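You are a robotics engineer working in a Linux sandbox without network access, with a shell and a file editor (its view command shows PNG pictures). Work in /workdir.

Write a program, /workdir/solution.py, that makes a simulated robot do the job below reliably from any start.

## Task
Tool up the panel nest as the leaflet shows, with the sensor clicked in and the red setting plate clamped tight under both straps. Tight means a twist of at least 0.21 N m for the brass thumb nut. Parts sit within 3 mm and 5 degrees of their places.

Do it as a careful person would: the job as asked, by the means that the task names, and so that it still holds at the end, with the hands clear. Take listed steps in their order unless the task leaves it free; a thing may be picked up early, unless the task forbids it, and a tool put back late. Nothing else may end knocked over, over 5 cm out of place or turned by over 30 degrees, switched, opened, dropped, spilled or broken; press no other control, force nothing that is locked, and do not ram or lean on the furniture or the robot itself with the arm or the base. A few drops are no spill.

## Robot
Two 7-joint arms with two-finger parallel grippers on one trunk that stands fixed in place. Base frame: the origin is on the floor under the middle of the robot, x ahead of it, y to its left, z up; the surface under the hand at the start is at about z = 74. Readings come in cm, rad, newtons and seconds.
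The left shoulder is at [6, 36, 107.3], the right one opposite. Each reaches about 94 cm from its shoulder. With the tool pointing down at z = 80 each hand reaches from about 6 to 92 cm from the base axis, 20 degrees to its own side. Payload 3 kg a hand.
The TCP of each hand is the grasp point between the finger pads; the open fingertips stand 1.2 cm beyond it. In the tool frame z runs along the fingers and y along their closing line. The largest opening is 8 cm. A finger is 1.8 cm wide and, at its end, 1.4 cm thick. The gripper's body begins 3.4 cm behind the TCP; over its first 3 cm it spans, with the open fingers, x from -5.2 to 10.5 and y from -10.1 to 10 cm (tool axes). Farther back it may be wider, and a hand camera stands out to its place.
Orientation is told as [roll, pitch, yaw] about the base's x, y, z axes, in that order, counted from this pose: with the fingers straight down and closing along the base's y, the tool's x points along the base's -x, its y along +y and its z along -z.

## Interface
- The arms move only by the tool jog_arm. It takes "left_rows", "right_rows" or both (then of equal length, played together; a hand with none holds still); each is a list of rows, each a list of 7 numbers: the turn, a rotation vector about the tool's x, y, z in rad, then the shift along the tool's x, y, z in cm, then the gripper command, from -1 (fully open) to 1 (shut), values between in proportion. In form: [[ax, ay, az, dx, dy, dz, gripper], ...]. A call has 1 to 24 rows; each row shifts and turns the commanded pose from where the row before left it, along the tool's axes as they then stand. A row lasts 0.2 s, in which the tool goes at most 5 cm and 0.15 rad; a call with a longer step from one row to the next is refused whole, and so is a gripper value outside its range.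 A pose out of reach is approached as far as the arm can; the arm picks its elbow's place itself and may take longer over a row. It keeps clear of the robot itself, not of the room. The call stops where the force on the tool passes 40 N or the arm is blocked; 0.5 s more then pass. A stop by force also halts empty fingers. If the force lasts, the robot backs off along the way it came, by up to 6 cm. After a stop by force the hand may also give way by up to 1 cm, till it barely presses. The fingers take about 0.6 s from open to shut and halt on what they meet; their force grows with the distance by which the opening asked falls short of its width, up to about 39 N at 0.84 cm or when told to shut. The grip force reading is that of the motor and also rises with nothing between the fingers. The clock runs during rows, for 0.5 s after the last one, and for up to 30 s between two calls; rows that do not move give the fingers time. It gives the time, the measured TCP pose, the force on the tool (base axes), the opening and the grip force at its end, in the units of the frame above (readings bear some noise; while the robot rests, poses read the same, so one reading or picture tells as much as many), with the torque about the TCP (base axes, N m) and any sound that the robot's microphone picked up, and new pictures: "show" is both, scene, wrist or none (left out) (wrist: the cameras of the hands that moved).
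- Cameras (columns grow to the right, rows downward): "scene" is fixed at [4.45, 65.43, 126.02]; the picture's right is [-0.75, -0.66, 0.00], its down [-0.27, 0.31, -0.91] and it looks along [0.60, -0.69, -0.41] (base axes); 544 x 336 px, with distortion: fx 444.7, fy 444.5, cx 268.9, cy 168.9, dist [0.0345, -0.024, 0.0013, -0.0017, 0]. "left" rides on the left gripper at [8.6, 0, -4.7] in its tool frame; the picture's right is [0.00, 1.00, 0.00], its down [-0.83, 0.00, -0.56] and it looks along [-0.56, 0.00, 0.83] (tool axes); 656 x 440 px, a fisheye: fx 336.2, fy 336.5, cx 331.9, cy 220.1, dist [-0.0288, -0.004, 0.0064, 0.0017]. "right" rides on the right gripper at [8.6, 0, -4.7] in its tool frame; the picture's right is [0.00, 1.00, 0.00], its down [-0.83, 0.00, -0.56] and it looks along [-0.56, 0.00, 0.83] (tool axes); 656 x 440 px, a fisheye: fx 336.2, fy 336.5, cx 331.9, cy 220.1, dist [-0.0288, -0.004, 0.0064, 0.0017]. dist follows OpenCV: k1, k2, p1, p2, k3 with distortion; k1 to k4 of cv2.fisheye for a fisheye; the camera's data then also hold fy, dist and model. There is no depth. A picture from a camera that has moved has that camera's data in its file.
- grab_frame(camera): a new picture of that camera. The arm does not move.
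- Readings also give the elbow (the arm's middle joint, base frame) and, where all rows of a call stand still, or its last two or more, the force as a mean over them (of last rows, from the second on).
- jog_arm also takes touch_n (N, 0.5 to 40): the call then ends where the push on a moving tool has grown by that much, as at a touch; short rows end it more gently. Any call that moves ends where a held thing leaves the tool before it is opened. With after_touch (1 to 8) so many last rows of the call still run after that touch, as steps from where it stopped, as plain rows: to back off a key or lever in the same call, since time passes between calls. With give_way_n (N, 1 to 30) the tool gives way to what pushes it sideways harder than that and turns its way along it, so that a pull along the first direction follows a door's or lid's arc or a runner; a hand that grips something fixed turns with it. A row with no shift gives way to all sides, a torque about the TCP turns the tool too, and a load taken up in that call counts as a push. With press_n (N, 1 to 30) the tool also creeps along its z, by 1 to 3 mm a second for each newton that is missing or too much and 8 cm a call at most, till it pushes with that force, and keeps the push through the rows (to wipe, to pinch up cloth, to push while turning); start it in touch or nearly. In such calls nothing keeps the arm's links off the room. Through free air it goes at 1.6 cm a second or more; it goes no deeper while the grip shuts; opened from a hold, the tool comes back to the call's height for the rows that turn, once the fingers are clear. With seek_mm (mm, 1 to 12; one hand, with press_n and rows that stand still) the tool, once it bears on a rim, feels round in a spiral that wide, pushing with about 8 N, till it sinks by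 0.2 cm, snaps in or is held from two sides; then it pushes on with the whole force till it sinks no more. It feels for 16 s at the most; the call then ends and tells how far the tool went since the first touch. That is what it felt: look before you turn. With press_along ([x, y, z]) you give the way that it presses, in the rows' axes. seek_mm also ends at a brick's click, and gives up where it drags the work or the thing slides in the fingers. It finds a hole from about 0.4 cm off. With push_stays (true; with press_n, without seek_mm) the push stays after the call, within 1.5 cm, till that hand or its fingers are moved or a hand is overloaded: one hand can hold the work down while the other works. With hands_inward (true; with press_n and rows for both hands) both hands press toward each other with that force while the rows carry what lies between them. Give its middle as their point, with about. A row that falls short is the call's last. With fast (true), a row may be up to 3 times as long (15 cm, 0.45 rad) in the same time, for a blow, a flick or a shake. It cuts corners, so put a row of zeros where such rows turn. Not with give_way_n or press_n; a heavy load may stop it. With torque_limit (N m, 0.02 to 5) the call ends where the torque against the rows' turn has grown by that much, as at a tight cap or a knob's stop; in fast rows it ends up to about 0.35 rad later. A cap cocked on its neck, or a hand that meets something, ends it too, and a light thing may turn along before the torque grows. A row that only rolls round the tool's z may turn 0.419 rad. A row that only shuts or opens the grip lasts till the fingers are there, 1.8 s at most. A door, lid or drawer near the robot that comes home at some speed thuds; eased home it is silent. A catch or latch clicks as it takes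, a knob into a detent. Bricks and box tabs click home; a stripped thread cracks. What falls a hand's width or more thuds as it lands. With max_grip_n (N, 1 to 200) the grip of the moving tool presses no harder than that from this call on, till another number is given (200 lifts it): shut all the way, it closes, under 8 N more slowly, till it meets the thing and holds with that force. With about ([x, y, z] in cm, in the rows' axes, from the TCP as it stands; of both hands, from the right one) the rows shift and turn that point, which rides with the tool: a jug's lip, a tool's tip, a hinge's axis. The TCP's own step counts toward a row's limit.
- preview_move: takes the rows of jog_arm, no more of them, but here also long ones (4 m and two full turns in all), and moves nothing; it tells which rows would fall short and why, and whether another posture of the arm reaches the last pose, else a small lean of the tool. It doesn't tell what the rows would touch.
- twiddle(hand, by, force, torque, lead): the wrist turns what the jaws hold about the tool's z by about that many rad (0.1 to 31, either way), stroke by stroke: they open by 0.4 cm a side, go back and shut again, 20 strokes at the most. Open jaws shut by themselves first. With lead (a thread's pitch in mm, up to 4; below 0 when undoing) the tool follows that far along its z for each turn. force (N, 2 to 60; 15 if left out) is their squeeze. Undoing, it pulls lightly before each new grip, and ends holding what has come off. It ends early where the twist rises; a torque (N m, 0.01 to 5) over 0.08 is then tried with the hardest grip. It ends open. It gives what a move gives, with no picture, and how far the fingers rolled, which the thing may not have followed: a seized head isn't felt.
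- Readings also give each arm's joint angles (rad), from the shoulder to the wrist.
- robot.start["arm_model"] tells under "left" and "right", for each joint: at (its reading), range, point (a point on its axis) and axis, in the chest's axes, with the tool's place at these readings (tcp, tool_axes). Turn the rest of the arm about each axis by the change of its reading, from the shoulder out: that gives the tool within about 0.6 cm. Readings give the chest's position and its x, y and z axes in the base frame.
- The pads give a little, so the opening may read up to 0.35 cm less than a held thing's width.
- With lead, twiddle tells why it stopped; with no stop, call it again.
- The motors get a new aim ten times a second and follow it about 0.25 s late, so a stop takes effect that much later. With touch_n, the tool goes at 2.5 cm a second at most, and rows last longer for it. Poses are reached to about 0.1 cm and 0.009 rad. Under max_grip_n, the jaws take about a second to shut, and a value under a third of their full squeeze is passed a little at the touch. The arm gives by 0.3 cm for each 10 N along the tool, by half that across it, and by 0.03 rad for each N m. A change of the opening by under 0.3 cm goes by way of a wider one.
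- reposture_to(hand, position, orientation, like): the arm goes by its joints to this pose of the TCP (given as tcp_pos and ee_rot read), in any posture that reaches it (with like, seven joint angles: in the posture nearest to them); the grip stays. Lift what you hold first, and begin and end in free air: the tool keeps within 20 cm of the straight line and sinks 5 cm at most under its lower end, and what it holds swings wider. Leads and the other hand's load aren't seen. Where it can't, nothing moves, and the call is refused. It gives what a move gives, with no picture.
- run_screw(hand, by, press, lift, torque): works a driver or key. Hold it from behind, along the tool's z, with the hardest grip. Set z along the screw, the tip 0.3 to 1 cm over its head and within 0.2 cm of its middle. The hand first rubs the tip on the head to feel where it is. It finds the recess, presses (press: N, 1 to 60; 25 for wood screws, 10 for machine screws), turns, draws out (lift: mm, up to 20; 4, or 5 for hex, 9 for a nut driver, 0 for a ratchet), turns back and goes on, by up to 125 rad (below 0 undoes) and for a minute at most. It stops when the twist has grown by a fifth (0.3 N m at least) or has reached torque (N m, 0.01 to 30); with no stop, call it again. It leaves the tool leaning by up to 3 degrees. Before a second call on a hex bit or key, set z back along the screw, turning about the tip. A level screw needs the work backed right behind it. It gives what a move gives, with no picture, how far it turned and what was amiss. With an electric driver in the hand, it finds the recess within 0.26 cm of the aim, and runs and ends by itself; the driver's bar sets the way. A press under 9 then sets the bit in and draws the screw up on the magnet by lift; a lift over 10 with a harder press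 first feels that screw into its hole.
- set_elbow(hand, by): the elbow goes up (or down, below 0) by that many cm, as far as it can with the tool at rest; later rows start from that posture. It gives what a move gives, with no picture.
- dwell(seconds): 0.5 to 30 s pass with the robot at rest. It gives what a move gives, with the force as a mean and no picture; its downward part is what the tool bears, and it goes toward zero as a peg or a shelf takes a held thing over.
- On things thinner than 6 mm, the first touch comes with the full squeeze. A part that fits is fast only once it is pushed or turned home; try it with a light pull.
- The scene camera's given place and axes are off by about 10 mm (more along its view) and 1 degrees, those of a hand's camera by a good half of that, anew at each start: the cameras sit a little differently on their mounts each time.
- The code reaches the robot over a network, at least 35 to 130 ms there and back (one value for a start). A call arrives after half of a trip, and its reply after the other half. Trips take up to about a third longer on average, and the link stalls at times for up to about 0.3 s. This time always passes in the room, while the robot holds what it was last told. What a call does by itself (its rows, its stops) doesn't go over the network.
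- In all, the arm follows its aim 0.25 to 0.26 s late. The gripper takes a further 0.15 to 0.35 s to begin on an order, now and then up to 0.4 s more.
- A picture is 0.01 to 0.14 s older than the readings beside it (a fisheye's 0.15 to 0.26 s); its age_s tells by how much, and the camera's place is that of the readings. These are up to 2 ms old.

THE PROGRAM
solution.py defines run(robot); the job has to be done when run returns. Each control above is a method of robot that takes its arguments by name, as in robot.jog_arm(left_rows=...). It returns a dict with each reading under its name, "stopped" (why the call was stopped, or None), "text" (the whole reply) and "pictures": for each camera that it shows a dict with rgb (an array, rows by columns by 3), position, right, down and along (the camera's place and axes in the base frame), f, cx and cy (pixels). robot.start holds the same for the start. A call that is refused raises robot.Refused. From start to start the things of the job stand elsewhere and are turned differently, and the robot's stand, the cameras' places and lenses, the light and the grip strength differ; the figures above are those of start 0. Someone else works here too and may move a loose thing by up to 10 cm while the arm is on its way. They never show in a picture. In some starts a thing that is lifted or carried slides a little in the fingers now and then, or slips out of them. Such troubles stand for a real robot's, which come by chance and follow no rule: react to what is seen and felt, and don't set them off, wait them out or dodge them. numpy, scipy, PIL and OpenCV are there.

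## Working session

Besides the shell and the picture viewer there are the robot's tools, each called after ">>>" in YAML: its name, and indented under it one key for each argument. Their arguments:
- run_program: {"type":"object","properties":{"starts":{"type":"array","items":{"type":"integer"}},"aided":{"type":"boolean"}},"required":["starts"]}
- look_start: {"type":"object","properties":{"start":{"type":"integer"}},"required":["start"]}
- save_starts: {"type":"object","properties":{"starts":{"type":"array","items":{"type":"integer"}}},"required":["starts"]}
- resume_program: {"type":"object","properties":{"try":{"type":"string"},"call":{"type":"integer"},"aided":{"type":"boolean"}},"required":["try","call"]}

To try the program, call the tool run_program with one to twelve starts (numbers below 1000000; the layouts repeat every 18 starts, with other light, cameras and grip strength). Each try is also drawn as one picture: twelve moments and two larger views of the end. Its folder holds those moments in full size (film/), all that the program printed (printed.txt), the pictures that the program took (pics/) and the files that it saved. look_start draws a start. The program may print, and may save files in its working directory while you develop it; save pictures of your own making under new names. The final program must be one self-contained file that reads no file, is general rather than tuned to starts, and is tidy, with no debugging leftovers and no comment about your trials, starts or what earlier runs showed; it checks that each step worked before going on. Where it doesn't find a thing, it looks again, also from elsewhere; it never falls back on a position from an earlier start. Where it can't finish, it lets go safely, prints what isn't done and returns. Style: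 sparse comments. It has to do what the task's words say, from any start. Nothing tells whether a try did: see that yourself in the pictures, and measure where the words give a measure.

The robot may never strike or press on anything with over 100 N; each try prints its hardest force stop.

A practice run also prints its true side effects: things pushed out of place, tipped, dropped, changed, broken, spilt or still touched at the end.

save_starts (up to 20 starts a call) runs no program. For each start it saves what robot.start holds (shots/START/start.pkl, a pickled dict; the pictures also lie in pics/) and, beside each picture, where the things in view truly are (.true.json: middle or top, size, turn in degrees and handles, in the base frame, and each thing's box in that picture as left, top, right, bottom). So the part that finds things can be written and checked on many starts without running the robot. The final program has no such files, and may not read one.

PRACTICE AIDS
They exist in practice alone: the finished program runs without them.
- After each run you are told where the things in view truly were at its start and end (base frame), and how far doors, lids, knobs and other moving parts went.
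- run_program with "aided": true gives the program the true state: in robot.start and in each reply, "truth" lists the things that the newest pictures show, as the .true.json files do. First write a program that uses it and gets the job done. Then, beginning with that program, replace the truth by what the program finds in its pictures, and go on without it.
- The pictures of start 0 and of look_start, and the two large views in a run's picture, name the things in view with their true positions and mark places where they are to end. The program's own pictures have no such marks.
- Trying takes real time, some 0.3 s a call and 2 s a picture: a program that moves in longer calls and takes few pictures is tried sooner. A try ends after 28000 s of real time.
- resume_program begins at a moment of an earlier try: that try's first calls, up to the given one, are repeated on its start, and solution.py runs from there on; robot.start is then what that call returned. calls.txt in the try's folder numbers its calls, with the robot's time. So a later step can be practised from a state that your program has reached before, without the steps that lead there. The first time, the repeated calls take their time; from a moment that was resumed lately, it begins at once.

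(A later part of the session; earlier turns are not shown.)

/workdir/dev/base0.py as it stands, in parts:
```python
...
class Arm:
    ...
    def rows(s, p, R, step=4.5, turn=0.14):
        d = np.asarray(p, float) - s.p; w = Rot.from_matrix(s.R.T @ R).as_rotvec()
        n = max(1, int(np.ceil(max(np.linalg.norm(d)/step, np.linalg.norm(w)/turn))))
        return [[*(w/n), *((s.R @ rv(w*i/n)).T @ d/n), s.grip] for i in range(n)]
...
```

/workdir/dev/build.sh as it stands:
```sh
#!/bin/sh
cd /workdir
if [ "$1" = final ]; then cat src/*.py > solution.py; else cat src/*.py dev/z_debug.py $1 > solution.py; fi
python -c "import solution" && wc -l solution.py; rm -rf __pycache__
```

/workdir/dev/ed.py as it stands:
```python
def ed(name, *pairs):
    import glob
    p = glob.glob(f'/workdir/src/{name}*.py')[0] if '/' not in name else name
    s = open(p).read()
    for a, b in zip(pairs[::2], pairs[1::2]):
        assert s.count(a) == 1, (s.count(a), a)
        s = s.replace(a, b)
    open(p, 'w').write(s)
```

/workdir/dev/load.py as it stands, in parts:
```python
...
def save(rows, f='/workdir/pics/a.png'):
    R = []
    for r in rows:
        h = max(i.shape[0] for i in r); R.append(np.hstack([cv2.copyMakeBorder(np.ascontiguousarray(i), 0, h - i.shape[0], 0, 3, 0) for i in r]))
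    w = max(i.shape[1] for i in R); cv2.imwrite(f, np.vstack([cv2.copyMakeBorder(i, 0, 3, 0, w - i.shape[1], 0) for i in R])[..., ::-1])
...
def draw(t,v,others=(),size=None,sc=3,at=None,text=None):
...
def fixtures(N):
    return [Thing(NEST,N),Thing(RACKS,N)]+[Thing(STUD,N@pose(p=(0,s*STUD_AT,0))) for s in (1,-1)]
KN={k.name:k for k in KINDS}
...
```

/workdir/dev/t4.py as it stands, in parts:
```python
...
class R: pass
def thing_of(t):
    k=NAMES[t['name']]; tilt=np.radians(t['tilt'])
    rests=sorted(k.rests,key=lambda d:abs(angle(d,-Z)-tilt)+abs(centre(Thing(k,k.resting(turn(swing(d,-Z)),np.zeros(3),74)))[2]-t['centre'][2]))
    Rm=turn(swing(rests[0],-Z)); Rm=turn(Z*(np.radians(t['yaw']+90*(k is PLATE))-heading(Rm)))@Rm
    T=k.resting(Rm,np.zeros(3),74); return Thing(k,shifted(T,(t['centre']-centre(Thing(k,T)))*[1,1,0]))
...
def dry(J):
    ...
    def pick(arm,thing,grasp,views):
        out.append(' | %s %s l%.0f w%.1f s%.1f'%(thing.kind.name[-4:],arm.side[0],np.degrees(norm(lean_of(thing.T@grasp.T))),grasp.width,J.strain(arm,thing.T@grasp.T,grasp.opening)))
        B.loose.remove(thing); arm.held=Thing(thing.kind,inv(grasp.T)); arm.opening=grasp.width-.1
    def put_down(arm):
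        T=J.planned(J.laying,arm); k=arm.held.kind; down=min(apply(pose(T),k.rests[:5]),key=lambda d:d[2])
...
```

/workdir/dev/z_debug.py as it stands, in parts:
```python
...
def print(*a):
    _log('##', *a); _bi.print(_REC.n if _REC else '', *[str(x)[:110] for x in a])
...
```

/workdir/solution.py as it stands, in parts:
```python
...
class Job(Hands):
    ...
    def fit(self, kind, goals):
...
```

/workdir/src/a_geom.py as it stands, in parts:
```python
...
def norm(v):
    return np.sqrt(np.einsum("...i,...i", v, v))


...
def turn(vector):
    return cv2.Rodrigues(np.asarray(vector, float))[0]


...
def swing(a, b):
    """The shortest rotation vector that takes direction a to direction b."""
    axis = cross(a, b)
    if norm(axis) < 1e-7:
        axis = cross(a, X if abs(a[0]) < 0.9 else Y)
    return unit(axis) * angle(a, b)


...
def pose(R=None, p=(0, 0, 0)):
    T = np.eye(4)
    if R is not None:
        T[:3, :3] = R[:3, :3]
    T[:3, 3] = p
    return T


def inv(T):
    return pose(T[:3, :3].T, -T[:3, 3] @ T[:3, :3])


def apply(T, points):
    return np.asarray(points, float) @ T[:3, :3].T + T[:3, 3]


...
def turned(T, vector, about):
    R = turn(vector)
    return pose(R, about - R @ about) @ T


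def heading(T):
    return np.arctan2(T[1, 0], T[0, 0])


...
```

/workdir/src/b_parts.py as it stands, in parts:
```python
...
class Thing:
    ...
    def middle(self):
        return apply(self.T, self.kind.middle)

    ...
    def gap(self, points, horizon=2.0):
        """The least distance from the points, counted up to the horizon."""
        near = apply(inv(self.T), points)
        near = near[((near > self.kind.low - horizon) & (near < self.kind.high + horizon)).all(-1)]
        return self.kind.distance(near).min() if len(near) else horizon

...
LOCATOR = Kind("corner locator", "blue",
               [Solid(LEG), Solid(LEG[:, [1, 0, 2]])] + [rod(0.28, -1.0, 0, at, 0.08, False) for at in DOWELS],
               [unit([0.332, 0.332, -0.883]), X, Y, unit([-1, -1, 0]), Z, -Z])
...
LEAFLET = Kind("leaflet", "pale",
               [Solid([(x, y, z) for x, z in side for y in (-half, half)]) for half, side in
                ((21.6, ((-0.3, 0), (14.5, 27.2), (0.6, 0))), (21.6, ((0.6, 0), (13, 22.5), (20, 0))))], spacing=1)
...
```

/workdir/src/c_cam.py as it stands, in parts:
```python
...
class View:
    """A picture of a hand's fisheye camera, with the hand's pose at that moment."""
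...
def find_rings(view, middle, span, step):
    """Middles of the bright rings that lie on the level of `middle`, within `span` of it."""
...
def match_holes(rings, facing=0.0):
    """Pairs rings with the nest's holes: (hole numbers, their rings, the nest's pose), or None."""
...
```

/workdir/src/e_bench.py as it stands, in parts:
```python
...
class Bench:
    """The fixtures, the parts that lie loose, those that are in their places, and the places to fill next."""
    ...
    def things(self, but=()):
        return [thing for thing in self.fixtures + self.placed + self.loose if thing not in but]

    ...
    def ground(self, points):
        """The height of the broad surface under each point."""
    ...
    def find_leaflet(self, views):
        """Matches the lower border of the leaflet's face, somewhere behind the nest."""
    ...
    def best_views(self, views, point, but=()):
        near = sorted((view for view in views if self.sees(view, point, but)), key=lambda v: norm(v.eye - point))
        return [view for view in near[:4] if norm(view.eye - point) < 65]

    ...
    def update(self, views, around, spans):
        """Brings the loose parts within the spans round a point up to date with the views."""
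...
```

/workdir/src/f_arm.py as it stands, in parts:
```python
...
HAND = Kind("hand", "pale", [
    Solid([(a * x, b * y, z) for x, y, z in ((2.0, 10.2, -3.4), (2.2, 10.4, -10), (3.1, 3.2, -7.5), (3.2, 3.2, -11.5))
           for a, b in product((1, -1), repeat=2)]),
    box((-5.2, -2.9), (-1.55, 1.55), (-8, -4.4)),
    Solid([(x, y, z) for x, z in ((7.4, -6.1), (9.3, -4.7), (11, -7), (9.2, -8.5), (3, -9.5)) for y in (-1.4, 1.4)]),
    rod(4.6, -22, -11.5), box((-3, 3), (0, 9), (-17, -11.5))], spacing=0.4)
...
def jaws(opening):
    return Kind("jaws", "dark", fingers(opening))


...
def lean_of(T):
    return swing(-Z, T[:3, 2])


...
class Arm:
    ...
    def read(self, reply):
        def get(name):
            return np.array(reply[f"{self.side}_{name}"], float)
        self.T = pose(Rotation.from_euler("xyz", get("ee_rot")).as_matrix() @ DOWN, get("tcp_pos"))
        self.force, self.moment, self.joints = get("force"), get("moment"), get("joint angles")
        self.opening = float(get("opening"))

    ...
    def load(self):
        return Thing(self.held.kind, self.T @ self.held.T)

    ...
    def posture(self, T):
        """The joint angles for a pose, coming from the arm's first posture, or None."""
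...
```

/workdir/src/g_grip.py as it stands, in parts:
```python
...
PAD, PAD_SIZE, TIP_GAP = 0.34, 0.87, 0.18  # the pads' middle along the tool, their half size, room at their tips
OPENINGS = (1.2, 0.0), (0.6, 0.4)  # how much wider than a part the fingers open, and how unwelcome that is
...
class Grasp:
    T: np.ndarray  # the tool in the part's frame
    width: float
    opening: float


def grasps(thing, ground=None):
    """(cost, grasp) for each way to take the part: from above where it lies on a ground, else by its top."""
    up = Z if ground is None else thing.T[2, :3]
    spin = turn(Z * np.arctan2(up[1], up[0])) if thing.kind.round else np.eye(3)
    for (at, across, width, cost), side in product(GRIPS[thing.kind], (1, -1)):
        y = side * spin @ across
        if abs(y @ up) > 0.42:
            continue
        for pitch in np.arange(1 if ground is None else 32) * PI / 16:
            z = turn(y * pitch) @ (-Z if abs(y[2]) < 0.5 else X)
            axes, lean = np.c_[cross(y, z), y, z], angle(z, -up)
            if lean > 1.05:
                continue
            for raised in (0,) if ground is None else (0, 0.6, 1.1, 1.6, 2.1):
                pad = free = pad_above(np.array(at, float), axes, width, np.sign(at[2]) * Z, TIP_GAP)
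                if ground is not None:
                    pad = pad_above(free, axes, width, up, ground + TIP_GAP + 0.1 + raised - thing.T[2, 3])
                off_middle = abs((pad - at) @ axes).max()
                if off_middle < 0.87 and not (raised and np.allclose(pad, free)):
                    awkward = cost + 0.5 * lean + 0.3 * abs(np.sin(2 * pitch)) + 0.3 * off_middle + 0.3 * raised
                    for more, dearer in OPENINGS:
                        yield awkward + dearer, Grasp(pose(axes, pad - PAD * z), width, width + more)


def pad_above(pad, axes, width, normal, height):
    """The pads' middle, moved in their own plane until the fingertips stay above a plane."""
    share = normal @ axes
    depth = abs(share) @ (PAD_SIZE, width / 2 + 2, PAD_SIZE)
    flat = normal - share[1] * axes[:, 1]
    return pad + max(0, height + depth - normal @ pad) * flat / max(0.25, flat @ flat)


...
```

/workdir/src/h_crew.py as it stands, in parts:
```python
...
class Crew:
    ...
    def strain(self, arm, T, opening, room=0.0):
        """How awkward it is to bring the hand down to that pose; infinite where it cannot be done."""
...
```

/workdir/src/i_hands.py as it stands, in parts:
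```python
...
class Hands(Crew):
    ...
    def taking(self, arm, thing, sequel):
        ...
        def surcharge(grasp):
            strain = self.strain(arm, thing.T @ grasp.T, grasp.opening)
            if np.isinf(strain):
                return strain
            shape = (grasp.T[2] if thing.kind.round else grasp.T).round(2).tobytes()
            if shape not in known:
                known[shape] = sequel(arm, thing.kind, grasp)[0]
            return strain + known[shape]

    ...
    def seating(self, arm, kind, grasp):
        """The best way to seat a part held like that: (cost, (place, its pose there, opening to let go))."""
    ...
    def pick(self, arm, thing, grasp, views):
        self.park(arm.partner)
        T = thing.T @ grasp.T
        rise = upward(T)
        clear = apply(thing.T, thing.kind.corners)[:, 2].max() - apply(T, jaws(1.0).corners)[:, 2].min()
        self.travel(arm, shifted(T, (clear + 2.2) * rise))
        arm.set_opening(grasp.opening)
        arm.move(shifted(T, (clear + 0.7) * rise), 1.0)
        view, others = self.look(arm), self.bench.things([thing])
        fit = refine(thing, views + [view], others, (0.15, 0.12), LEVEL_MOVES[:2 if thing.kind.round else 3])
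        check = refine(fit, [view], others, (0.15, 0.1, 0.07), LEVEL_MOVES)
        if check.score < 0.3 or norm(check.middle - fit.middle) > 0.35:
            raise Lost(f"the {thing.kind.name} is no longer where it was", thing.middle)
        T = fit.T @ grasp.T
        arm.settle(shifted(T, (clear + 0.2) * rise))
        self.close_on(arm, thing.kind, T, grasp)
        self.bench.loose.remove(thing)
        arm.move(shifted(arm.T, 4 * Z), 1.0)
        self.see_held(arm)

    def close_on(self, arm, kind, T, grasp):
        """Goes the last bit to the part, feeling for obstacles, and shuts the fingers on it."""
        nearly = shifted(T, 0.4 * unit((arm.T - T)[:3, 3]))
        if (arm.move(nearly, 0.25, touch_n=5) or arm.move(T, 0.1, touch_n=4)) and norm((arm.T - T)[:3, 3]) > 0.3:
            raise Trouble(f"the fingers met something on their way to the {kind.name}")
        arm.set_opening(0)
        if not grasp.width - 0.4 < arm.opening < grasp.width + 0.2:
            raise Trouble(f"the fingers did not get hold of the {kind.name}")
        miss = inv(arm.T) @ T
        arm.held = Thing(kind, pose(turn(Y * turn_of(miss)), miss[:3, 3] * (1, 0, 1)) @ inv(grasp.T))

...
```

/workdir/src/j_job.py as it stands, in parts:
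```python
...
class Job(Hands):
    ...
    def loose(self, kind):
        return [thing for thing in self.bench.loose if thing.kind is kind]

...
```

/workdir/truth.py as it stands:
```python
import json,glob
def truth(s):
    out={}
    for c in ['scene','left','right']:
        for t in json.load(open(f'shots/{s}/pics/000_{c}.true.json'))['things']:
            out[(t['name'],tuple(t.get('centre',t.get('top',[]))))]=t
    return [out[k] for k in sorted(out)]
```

```bash
cd /workdir && cat > dev/t5.py <<'EOF'
exec(open('dev/t4.py').read().split("if __name__")[0])
import os
def setup(s):
    D=load(s); r=R(); r.start=pickle.load(open(f'shots/{s}/start.pkl','rb'))
    J=Job(r); J.bench=B=Bench(D['nest'])
    f=f'dev/bench{s}.pkl'
    if os.path.exists(f):
        L,ls=pickle.load(open(f,'rb')); B.fixtures.append(Thing(LEAFLET,L)); B.loose=[Thing(KN[n],T) for n,T in ls]
    else:
        B.find_leaflet(D['views'][:8]); B.update(D['views'],apply(B.nest,[3,0,0]),(36,63))
        pickle.dump((B.fixtures[-1].T,[(t.kind.name,t.T) for t in B.loose]),open(f,'wb'))
    return D,J,B
def why(J,thing):
    B=J.bench; rows=[]
    for cost,g in grasps(thing,B.ground(thing.middle)):
        T=thing.T@g.T; tips=apply(T,jaws(round(g.opening,1)).skin)
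        a=min((t.gap(tips,1),t.kind.name+('*' if t is thing else '')) for t in B.things()); 
        b=min((t.gap(apply(T,HAND.skin),2),t.kind.name) for t in B.things())
        rows.append((min(a[0]-.06,b[0]-.3),cost,g,a,b,T))
    rows.sort(key=lambda r:-r[0]); print(len(rows),'grasps')
    for m,cost,g,a,b,T in rows[:5]:
        print('  m%.2f c%.2f w%.1f o%.1f lean%.0f'%(m,cost,g.width,g.opening,np.degrees(norm(lean_of(T)))),'%.2f %s'%a,'%.2f %s'%b,'strain',[round(J.strain(arm,T,g.opening),2) for arm in J.arms])
if __name__=='__main__':
  ims=[]
  for s,at in ((0,(1.7,20.5)),(4,(9.8,-3.5)),(8,(.59,23.5)),(16,None),(13,None)):
    D,J,B=setup(s)
    if at: thing=min(B.loose,key=lambda t:norm((t.middle-B.nest[:3,3])[:2]-at))
    else: thing=min(J.loose(LOCATOR),key=lambda t:B.bases[1].gap(t.middle[None],9))
    print(s,thing.kind.name,apply(inv(B.nest),thing.middle),np.degrees(thing.tilt))
    why(J,thing)
    vs=B.best_views(D['views']+[v for _,vs in D['close'] for v in vs],thing.middle,[thing])
    ims.append([draw(thing,v,size=260,sc=300) for v in vs[:2]])
  save([[i[0] for i in ims],[i[1] for i in ims]])
EOF
time python dev/t5.py
```

```text
0 corner locator [ 1.714 20.51  -0.406] 28.000985137154796
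308 grasps
  m-0.15 c0.47 w1.2 o2.4 lean19 0.14 corner locator* 0.15 stud strain [inf, inf]
  m-0.15 c0.87 w1.2 o1.8 lean19 0.14 corner locator* 0.15 stud strain [inf, inf]
  m-0.17 c1.32 w4.2 o4.8 lean6 -0.11 racks 2.00 clamp riser strain [inf, inf]
  m-0.17 c1.32 w4.2 o4.8 lean6 -0.11 racks 2.00 clamp riser strain [inf, inf]
  m-0.17 c0.92 w4.2 o5.4 lean6 -0.11 racks 2.00 clamp riser strain [inf, inf]
4 corner locator [ 9.815 -3.462 -0.406] 28.0009851364495
308 grasps
  m0.47 c1.03 w1.2 o2.4 lean40 0.53 corner locator* 0.97 corner locator strain [inf, inf]
  m0.31 c1.00 w1.2 o2.4 lean31 0.37 corner locator* 0.63 corner locator strain [inf, inf]
  m0.26 c1.40 w1.2 o1.8 lean31 0.32 corner locator* 0.63 corner locator strain [inf, inf]
  m0.26 c1.43 w1.2 o1.8 lean40 0.32 corner locator* 0.97 corner locator strain [inf, inf]
  m0.06 c0.90 w1.2 o2.4 lean23 0.25 corner locator* 0.36 corner locator strain [inf, inf]
8 lifter shoe [ 0.586 23.484 -0.3  ] 0.00011459665254114654
1584 grasps
  m-0.09 c1.15 w1.7 o2.3 lean11 -0.03 racks 2.00 clamp riser strain [inf, inf]
  m-0.09 c1.36 w1.7 o2.3 lean22 -0.03 racks 1.73 corner locator strain [inf, inf]
  m-0.09 c1.36 w1.7 o2.3 lean22 -0.03 racks 1.61 sensor strain [inf, inf]
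  m-0.09 c1.15 w1.7 o2.3 lean11 -0.03 racks 2.00 clamp riser strain [inf, inf]
  m-0.10 c0.39 w1.7 o2.9 lean11 -0.04 corner locator 2.00 clamp riser strain [inf, inf]
16 corner locator [ 1.379 34.317 -0.97 ] 89.99999999699911
192 grasps
  m0.56 c0.88 w1.2 o2.4 lean0 0.62 corner locator* 2.00 clamp riser strain [np.float64(0.13), inf]
  m0.56 c0.88 w1.2 o2.4 lean0 0.62 corner locator* 2.00 clamp riser strain [np.float64(0.0), inf]
  m0.33 c0.58 w1.2 o2.4 lean0 0.39 racks 2.00 clamp riser strain [np.float64(0.13), inf]
  m0.33 c0.58 w1.2 o2.4 lean0 0.39 racks 2.00 clamp riser strain [np.float64(0.0), inf]
  m0.33 c0.84 w1.2 o2.4 lean11 0.39 racks 2.00 clamp riser strain [np.float64(0.0), inf]
13 corner locator [ 9.689 41.066  0.198] 11.39590674741085
484 grasps
  m0.56 c0.80 w3.0 o4.2 lean11 0.62 corner locator* 2.00 clamp riser strain [np.float64(0.0), inf]
  m0.56 c1.04 w3.0 o4.2 lean22 0.62 corner locator* 2.00 clamp riser strain [np.float64(0.0), inf]
  m0.56 c1.23 w3.0 o4.2 lean34 0.62 corner locator* 2.00 clamp riser strain [inf, inf]
  m0.56 c1.49 w3.0 o4.2 lean56 0.62 corner locator* 1.53 corner locator strain [inf, inf]
  m0.56 c1.19 w3.0 o4.2 lean23 0.62 corner locator* 2.00 clamp riser strain [np.float64(0.0), inf]
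real	1m12.823s
user	1m12.495s
sys	0m0.807s
```

View /workdir/pics/a.png

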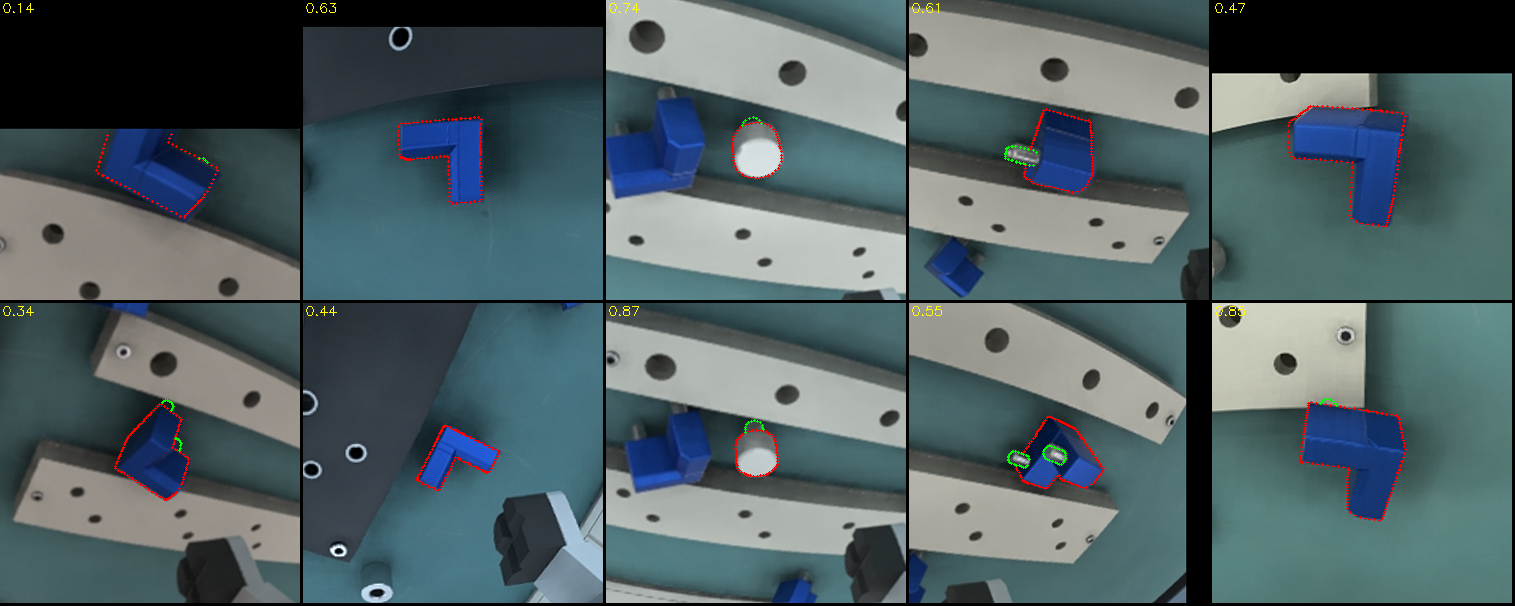

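```bash
cd /workdir && cat > /tmp/e.py <<'EOF'
import sys; sys.path.insert(0,'dev')
from ed import ed
ed('g_', '''    T: np.ndarray  # the tool in the part's frame
    width: float
    opening: float
''','''    T: np.ndarray  # the tool in the part's frame
    width: float
    opening: float
    skew: float = 0.0  # the angle by which the closing fingers right the part

    def on(self, T):
        """The hand's pose for taking a part that has the pose T."""
        return T @ self.T @ turned(pose(), self.skew * X, 0.7 * Z)
''',
'''            for raised in (0,) if ground is None else (0, 0.6, 1.1, 1.6, 2.1):
                pad = free = pad_above(np.array(at, float), axes, width, np.sign(at[2]) * Z, TIP_GAP)
                if ground is not None:
                    pad = pad_above(free, axes, width, up, ground + TIP_GAP + 0.1 + raised - thing.T[2, 3])
                off_middle = abs((pad - at) @ axes).max()
                if off_middle < 0.87 and not (raised and np.allclose(pad, free)):
                    awkward = cost + 0.5 * lean + 0.3 * abs(np.sin(2 * pitch)) + 0.3 * off_middle + 0.3 * raised
                    for more, dearer in OPENINGS:
                        yield awkward + dearer, Grasp(pose(axes, pad - PAD * z), width, width + more)
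''','''            free = pad_above(np.array(at, float), axes, width, np.sign(at[2]) * Z, TIP_GAP)
            slope = np.arctan2(y @ up, -z @ up)
            for raised, skew in product((0,) if ground is None else (0, 0.5, 1.0, 1.4, 1.9),
                                        (0, slope / 2, slope) if abs(slope) > 0.15 else (0,)):
                pad = free if ground is None else pad_above(free, axes @ turn(skew * X), width, up,
                                                            ground + TIP_GAP + 0.1 + raised - thing.T[2, 3])
                off_middle = abs((pad - at) @ axes).max()
                if off_middle < 0.9 and not (raised and np.allclose(pad, free)):
                    awkward = cost + 0.5 * lean + 0.3 * (abs(np.sin(2 * pitch)) + off_middle + raised) + 4 * abs(skew)
                    for more, dearer in OPENINGS:
                        yield awkward + dearer, Grasp(pose(axes, pad - PAD * z), width, width + more + abs(skew), skew)
''')
ed('i_','strain = self.strain(arm, thing.T @ grasp.T, grasp.opening)','strain = self.strain(arm, grasp.on(thing.T), grasp.opening)',
'''        T = thing.T @ grasp.T
        rise''','''        T = grasp.on(thing.T)
        rise''','T = fit.T @ grasp.T','T = grasp.on(fit.T)',
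'arm.opening < grasp.width + 0.2:','arm.opening < grasp.width + 0.2 + 2 * abs(grasp.skew):')
ed('dev/t5.py','T=thing.T@g.T;','T=g.on(thing.T);',"lean%.0f'%(m,cost,g.width,g.opening,","sk%.2f lean%.0f'%(m,cost,g.width,g.opening,g.skew,", "for arm in J.arms])","for arm in J.arms],[arm.posture(T) is not None for arm in J.arms], 'ylev %.2f'%T[2,1])")
ed('dev/t4.py',"w%.1f s%.1f'%(thing.kind.name[-4:],arm.side[0],np.degrees(norm(lean_of(thing.T@grasp.T))),grasp.width,J.strain(arm,thing.T@grasp.T,grasp.opening)))","w%.1f s%.1f%s'%(thing.kind.name[-4:],arm.side[0],np.degrees(norm(lean_of(grasp.on(thing.T)))),grasp.width,J.strain(arm,grasp.on(thing.T),grasp.opening),' SKEW%.2f'%grasp.skew if grasp.skew else ''))", "('LAY',","('SKEW','LAY',", "B.loose.remove(thing)\n            txt","B.loose=[t for t in B.loose if t is not thing]\n            for a in J.arms: a.held=None\n            txt")
EOF
python /tmp/e.py; time python dev/t5.py | sed 's/np.float64//g'
```

```text
0 corner locator [ 1.714 20.51  -0.406] 28.000985137154796
1272 grasps
  m0.37 c1.63 w3.0 o4.4 sk0.20 lean32 0.43 corner locator* 0.75 screw strain [(0.35), inf] [True, False] ylev 0.17
  m0.37 c1.63 w3.0 o4.4 sk-0.20 lean32 0.43 corner locator* 0.75 screw strain [(0.35), inf] [True, False] ylev -0.17
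  m0.37 c2.07 w1.2 o2.6 sk-0.22 lean42 0.43 corner locator* 0.71 nest strain [(0.77), inf] [True, False] ylev -0.17
  m0.37 c2.07 w1.2 o2.6 sk0.22 lean42 0.43 corner locator* 0.71 nest strain [(0.68), inf] [True, False] ylev 0.17
  m0.36 c1.07 w3.0 o4.4 sk-0.18 lean22 0.45 corner locator* 0.66 stud strain [(0.43), inf] [True, False] ylev -0.17
4 corner locator [ 9.815 -3.462 -0.406] 28.0009851364495
1272 grasps
  m0.43 c1.37 w3.0 o4.4 sk-0.17 lean13 0.49 corner locator* 1.68 corner locator strain [(0.14), (0.14)] [True, True] ylev -0.17
  m0.42 c1.37 w3.0 o4.4 sk0.17 lean13 0.48 corner locator* 1.65 corner locator strain [(0.14), (0.14)] [True, True] ylev 0.17
  m0.41 c1.07 w3.0 o4.4 sk-0.17 lean13 0.47 corner locator* 1.19 corner locator strain [(0.09), (0.09)] [True, True] ylev -0.17
  m0.41 c1.07 w3.0 o4.4 sk0.17 lean13 0.47 corner locator* 1.19 corner locator strain [(0.06), (0.06)] [True, True] ylev 0.17
  m0.40 c1.23 w1.2 o2.6 sk-0.18 lean22 0.46 corner locator* 1.42 nest strain [(0.12), (0.12)] [True, True] ylev -0.17
8 lifter shoe [ 0.586 23.484 -0.3  ] 0.00011459665254114654
1200 grasps
  m0.13 c0.68 w1.7 o2.9 sk0.00 lean0 0.19 racks 2.00 clamp riser strain [(0.41), (0.51)] [True, True] ylev -0.00
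  m0.13 c0.68 w1.7 o2.9 sk0.00 lean0 0.19 racks 2.00 clamp riser strain [inf, (0.39)] [False, True] ylev 0.00
  m0.13 c1.08 w1.7 o2.3 sk0.00 lean0 0.19 racks 2.00 clamp riser strain [(0.5), (0.6)] [True, True] ylev -0.00
  m0.13 c1.08 w1.7 o2.3 sk0.00 lean0 0.19 racks 2.00 clamp riser strain [inf, (0.5)] [False, True] ylev 0.00
  m0.13 c1.08 w1.7 o2.3 sk0.00 lean0 0.19 racks 2.00 clamp riser strain [(0.39), inf] [True, False] ylev -0.00
16 corner locator [ 1.379 34.317 -0.97 ] 89.99999999699911
208 grasps
  m0.56 c1.40 w1.2 o2.4 sk0.00 lean34 0.62 corner locator* 0.91 racks strain [inf, (0.16)] [False, True] ylev 0.00
  m0.56 c1.00 w1.2 o2.4 sk0.00 lean11 0.62 corner locator* 2.00 clamp riser strain [inf, (0.2)] [False, True] ylev 0.00
  m0.56 c1.00 w1.2 o2.4 sk0.00 lean11 0.62 corner locator* 2.00 clamp riser strain [(0.0), inf] [True, False] ylev -0.00
  m0.56 c1.40 w1.2 o2.4 sk0.00 lean34 0.62 corner locator* 1.90 corner locator strain [(0.0), inf] [True, False] ylev -0.00
  m0.56 c1.02 w1.2 o2.4 sk0.00 lean11 0.62 corner locator* 2.00 clamp riser strain [(0.0), inf] [True, False] ylev 0.00
13 corner locator [ 9.689 41.066  0.198] 11.39590674741085
1264 grasps
  m0.56 c0.63 w3.0 o4.2 sk0.00 lean11 0.62 corner locator* 2.00 clamp riser strain [(0.0), inf] [True, False] ylev 0.19
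  m0.56 c0.84 w3.0 o4.2 sk0.00 lean18 0.62 corner locator* 2.00 clamp riser strain [(0.0), inf] [True, False] ylev 0.19
  m0.56 c1.17 w3.0 o4.2 sk0.00 lean38 0.62 corner locator* 2.00 clamp riser strain [(0.27), inf] [True, False] ylev 0.19
  m0.56 c1.13 w3.0 o4.2 sk0.00 lean33 0.62 corner locator* 1.01 racks strain [(0.26), inf] [True, False] ylev 0.19
  m0.56 c0.63 w3.0 o4.2 sk0.00 lean11 0.62 corner locator* 2.00 clamp riser strain [(0.0), inf] [True, False] ylev -0.19
real	0m23.121s
user	0m23.117s
sys	0m0.182s
```

```bash
cd /workdir && cat truth.py; python -c "
from truth import truth
for t in truth(4): print(t)" | cut -c1-260 | awk '!s[$2$3]++'; python - <<'EOF'
exec(open('/workdir/dev/t5.py').read().split("\nif __name__=='__main__':\n  ims")[0])
for s in (0,4,8):
    D,J,B=setup(s); print(B.nest[:3,3],np.degrees(heading(B.nest)),B.fixtures[-1].T[:3,3],np.degrees(heading(B.fixtures[-1].T)),[(t['name'],t['centre'],t['yaw']) for t in truth(s) if t['name'] not in NAMES])
EOF
```

```text
import json,glob
def truth(s):
    out={}
    for c in ['scene','left','right']:
        for t in json.load(open(f'shots/{s}/pics/000_{c}.true.json'))['things']:
            out[(t['name'],tuple(t.get('centre',t.get('top',[]))))]=t
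    return [out[k] for k in sorted(out)]
{'name': 'brass thumb nut', 'centre': [58.1, -37.4, 74.9], 'size': [2.8, 2.8, 1.8], 'yaw': -146.0, 'tilt': 0, 'foot_top_z': [74.0, 75.8], 'box': [152, 129, 179, 157]}
{'name': 'clamp riser', 'centre': [49.2, 1.7, 75.1], 'size': [2.0, 2.0, 2.1], 'yaw': 38.0, 'tilt': 0, 'foot_top_z': [74.0, 76.1], 'box': [506, 59, 535, 84]}
{'name': 'corner locator', 'centre': [58.2, 34.2, 75.4], 'size': [3.0, 3.0, 3.0], 'yaw': 17.0, 'tilt': 28, 'foot_top_z': [73.1, 77.8], 'box': [646, 155, 672, 188]}
{'name': 'gloss sensor', 'centre': [49.2, 11.6, 75.0], 'size': [1.6, 1.6, 2.0], 'yaw': 173.0, 'tilt': 0, 'foot_top_z': [74.0, 76.0], 'box': [575, 79, 595, 97]}
{'name': 'lifter shoe', 'centre': [51.9, 21.0, 75.2], 'size': [1.7, 1.7, 2.3], 'yaw': 56.0, 'tilt': 0, 'foot_top_z': [74.0, 76.3], 'box': [617, 112, 634, 130]}
{'name': 'setting plate', 'centre': [47.4, -18.6, 75.7], 'size': [12.0, 9.0, 3.3], 'yaw': 74.0, 'tilt': 0, 'foot_top_z': [74.0, 77.3], 'box': [258, -22, 414, 93]}
{'name': 'strap clamp', 'centre': [66.6, -23.4, 74.5], 'size': [6.0, 2.0, 1.0], 'yaw': 112.0, 'tilt': 0, 'foot_top_z': [74.0, 75.0], 'box': [264, 186, 317, 220]}
[64.983 -5.011 76.065] 0.01331955920428405 [85.826 -6.629 74.065] -3.1119047778729336 []
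[65.001  0.012 75.996] 0.029727800588849957 [87.403 -2.398 73.996] 4.196693583358473 []
[60.004 -9.985 76.07 ] -0.005327843912889187 [78.805  1.614 74.07 ] -1.0470692896052953 []
```

```bash
cd /workdir && python - <<'EOF'
import json
d=json.load(open('shots/4/pics/000_scene.true.json')); print({k:(v if k!='things' else len(v)) for k,v in d.items()})
EOF
cat > dev/t6.py <<'EOF'
exec(open('/workdir/dev/t4.py').read().split("if __name__")[0])
def from_truth(s):
    r=R(); r.start=pickle.load(open(f'shots/{s}/start.pkl','rb')); J=Job(r)
    views=[View(a,r.start['pictures'][a.side]) for a in J.arms]
    ms=[match_holes(find_rings(v,np.array([62,0,76.]),30,.1)) for v in views]
    if not any(ms): return None
    N=max(filter(None,ms),key=lambda m:len(m[0]))[2]; N=pose(p=(round(N[0,3]/5)*5,round(N[1,3]/5)*5,76))
    J.bench=B=Bench(N); B.fixtures.append(Thing(LEAFLET,N@pose(p=(19,0,-2))))
    B.loose=[thing_of(t) for t in truth(s)]
    for a in J.arms: a.T=a.rest
    return J
if __name__=='__main__':
  for s in map(int,sys.argv[1:]):
    J=from_truth(s)
    print('==',s,J and (J.bench.nest[:2,3],len(J.bench.loose),dry(J)),flush=True)
EOF
export OMP_NUM_THREADS=1 OPENBLAS_NUM_THREADS=1; (python dev/t6.py 0 2 4 6 8 10 12 14 16 > /tmp/o1 2>&1 &  python dev/t6.py 1 3 5 7 9 11 13 15 17 > /tmp/o2 2>&1; wait); cat /tmp/o1 /tmp/o2
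```

```text
{'time_s': 0.0, 'things': 16}
== 0 (array([65., -5.]), 16, ' | ator l l22 w3.0 s0.4 SKEW0.18 >l0 s0.3 | ator l l40 w1.2 s0.4 LAY t28 9s')
== 2 (array([60.,  0.]), 16, '')
== 4 (array([65.,  0.]), 16, ' | shoe l l0 w0.8 s0.4 PASS l90 >l0 s0.2 | ator r l13 w3.0 s0.1 SKEW-0.17 >l11 s0.0')
== 6 (array([ 60., -10.]), 16, ' | FAIL the fingers cannot get at the clamp riser [ 28.7   -23.6     0.075] t0')
== 8 (array([ 60., -10.]), 16, ' | ator l l28 w4.2 s0.1 >l0 s0.6 10s | FAIL the fingers cannot get at the thumb nut [ 28.8  -20.3   -1.25] t0')
== 10 (array([60., 10.]), 16, ' | shoe l l0 w0.8 s0.0 PASS l90 >l0 s0.2 9s')
== 12 (array([60.,  0.]), 16, ' | shoe l l11 w0.8 s0.0 PASS l85 >l0 s0.0 9s')
== 14 (array([ 60., -15.]), 16, ' | shoe r l0 w0.8 s0.0 PASS l90 >l0 s0.0')
== 16 (array([ 60., -10.]), 16, ' | FAIL the fingers cannot get at the sensor [19.7 18.2 -0.5] t0 | shoe l l0 w0.8 s0.0 PASS l90 >l0 s0.0 9s | ator l l0 w1.2 s0.0 PASS l47 | FAIL the corner locator sits badly in the fingers [ 2.414 34.092 -0.97 ] t90')
== 1 (array([ 60., -10.]), 16, ' | ator l l21 w3.0 s0.8 >l11 s0.0')
== 3 (array([ 60., -10.]), 16, ' | ator l l13 w3.0 s0.1 SKEW0.17 >l11 s0.0')
== 5 (array([ 70., -10.]), 16, ' | shoe l l11 w0.8 s0.0 PASS l84 >l0 s0.2 | ator r l13 w3.0 s0.1 SKEW-0.17 >l11 s0.0 | ator l l30 w3.0 s0.6 SKEW-0.39 LAY t28 | FAIL the fingers cannot get at the strap clamp [ 21.6   -28.3    -1.525] t0')
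== 7 (array([65., -5.]), 16, ' | shoe l l0 w0.8 s0.2 PASS l90 >l0 s0.0 | ator l l31 w1.2 s0.5 >l45 s0.4')
== 9 (array([ 60., -10.]), 16, ' | shoe l l0 w0.8 s0.0 PASS l90 >l0 s0.2 | ator l l23 w3.0 s0.8 >l34 s0.0 | ator l l16 w3.0 s0.3 SKEW-0.17 >l34 s0.0 12s')
== 11 (array([70., -5.]), 16, ' | ator l l21 w3.0 s1.4 >l11 s0.0 | ator r l22 w3.0 s0.5 SKEW-0.18 >l0 s0.0 8s | ator l l45 w2.0 s0.1 PASS l47 >l0 s0.9 8s')
== 13 (array([65.,  5.]), 16, ' | shoe l l0 w0.8 s0.0 PASS l90 >l0 s0.2 11s | ator l l31 w3.0 s0.0 >l45 s0.0')
== 15 (array([60.,  0.]), 16, ' | shoe l l11 w1.7 s0.0 LAY t90 | shoe l l11 w0.8 s0.0 PASS l40 >l0 s0.0 | shoe l l0 w0.8 s0.0 PASS l90 >l0 s0.2 11s | shoe l l0 w0.8 s0.0 PASS l90 >l0 s0.2 10s | ator l l22 w3.0 s0.1 SKEW0.18 >l0 s0.0')
== 17 (array([60., -5.]), 16, ' | nsor r l0 w1.6 s0.8 >l0 s0.0')
```

```bash
cd /workdir && cat > /tmp/e.py <<'EOF'
import sys; sys.path.insert(0,'dev')
from ed import ed
ed('i_','''                continue
            R = turn(swing(second''','''                continue
            cost += min(3, self.seating(giver.partner, kind, second)[0])
            R = turn(swing(second''')
EOF
python /tmp/e.py; export OMP_NUM_THREADS=1 OPENBLAS_NUM_THREADS=1; (python dev/t4.py 16 8 > /tmp/o1 2>&1 &  python dev/t6.py 15 11 > /tmp/o2 2>&1; wait); cat /tmp/o1 /tmp/o2
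```

```text
== 16 16  | shoe l l0 w0.8 s0.0 PASS l90 >l0 s0.0 19s | ator r l11 w1.2 s0.2 PASS l51 >l0 s0.4
== 8 16  | ator l l28 w4.2 s0.1 >l0 s0.6 8s
== 15 (array([60.,  0.]), 16, ' | shoe l l11 w1.7 s0.0 LAY t90 | shoe l l11 w0.8 s0.0 PASS l40 >l0 s0.0 15s | shoe l l0 w0.8 s0.0 PASS l90 >l0 s0.2 37s | shoe l l0 w0.8 s0.0 PASS l90 >l0 s0.2 29s | ator l l22 w3.0 s0.1 SKEW0.18 >l0 s0.0')
== 11 (array([70., -5.]), 16, ' | ator l l21 w3.0 s1.4 >l11 s0.0 | ator r l22 w3.0 s0.5 SKEW-0.18 >l0 s0.0 | ator l l45 w2.0 s0.1 PASS l47 >l0 s0.9 8s')
```

```bash
cd /workdir && cat > /tmp/e.py <<'EOF'
import sys; sys.path.insert(0,'dev')
from ed import ed
ed('i_','cost += min(3, self.seating(giver.partner, kind, second)[0])','cost += 0 if kind.round else min(3, self.seating(giver.partner, kind, second)[0])')
EOF
python /tmp/e.py; dev/build.sh
```

```text
1653 solution.py
```

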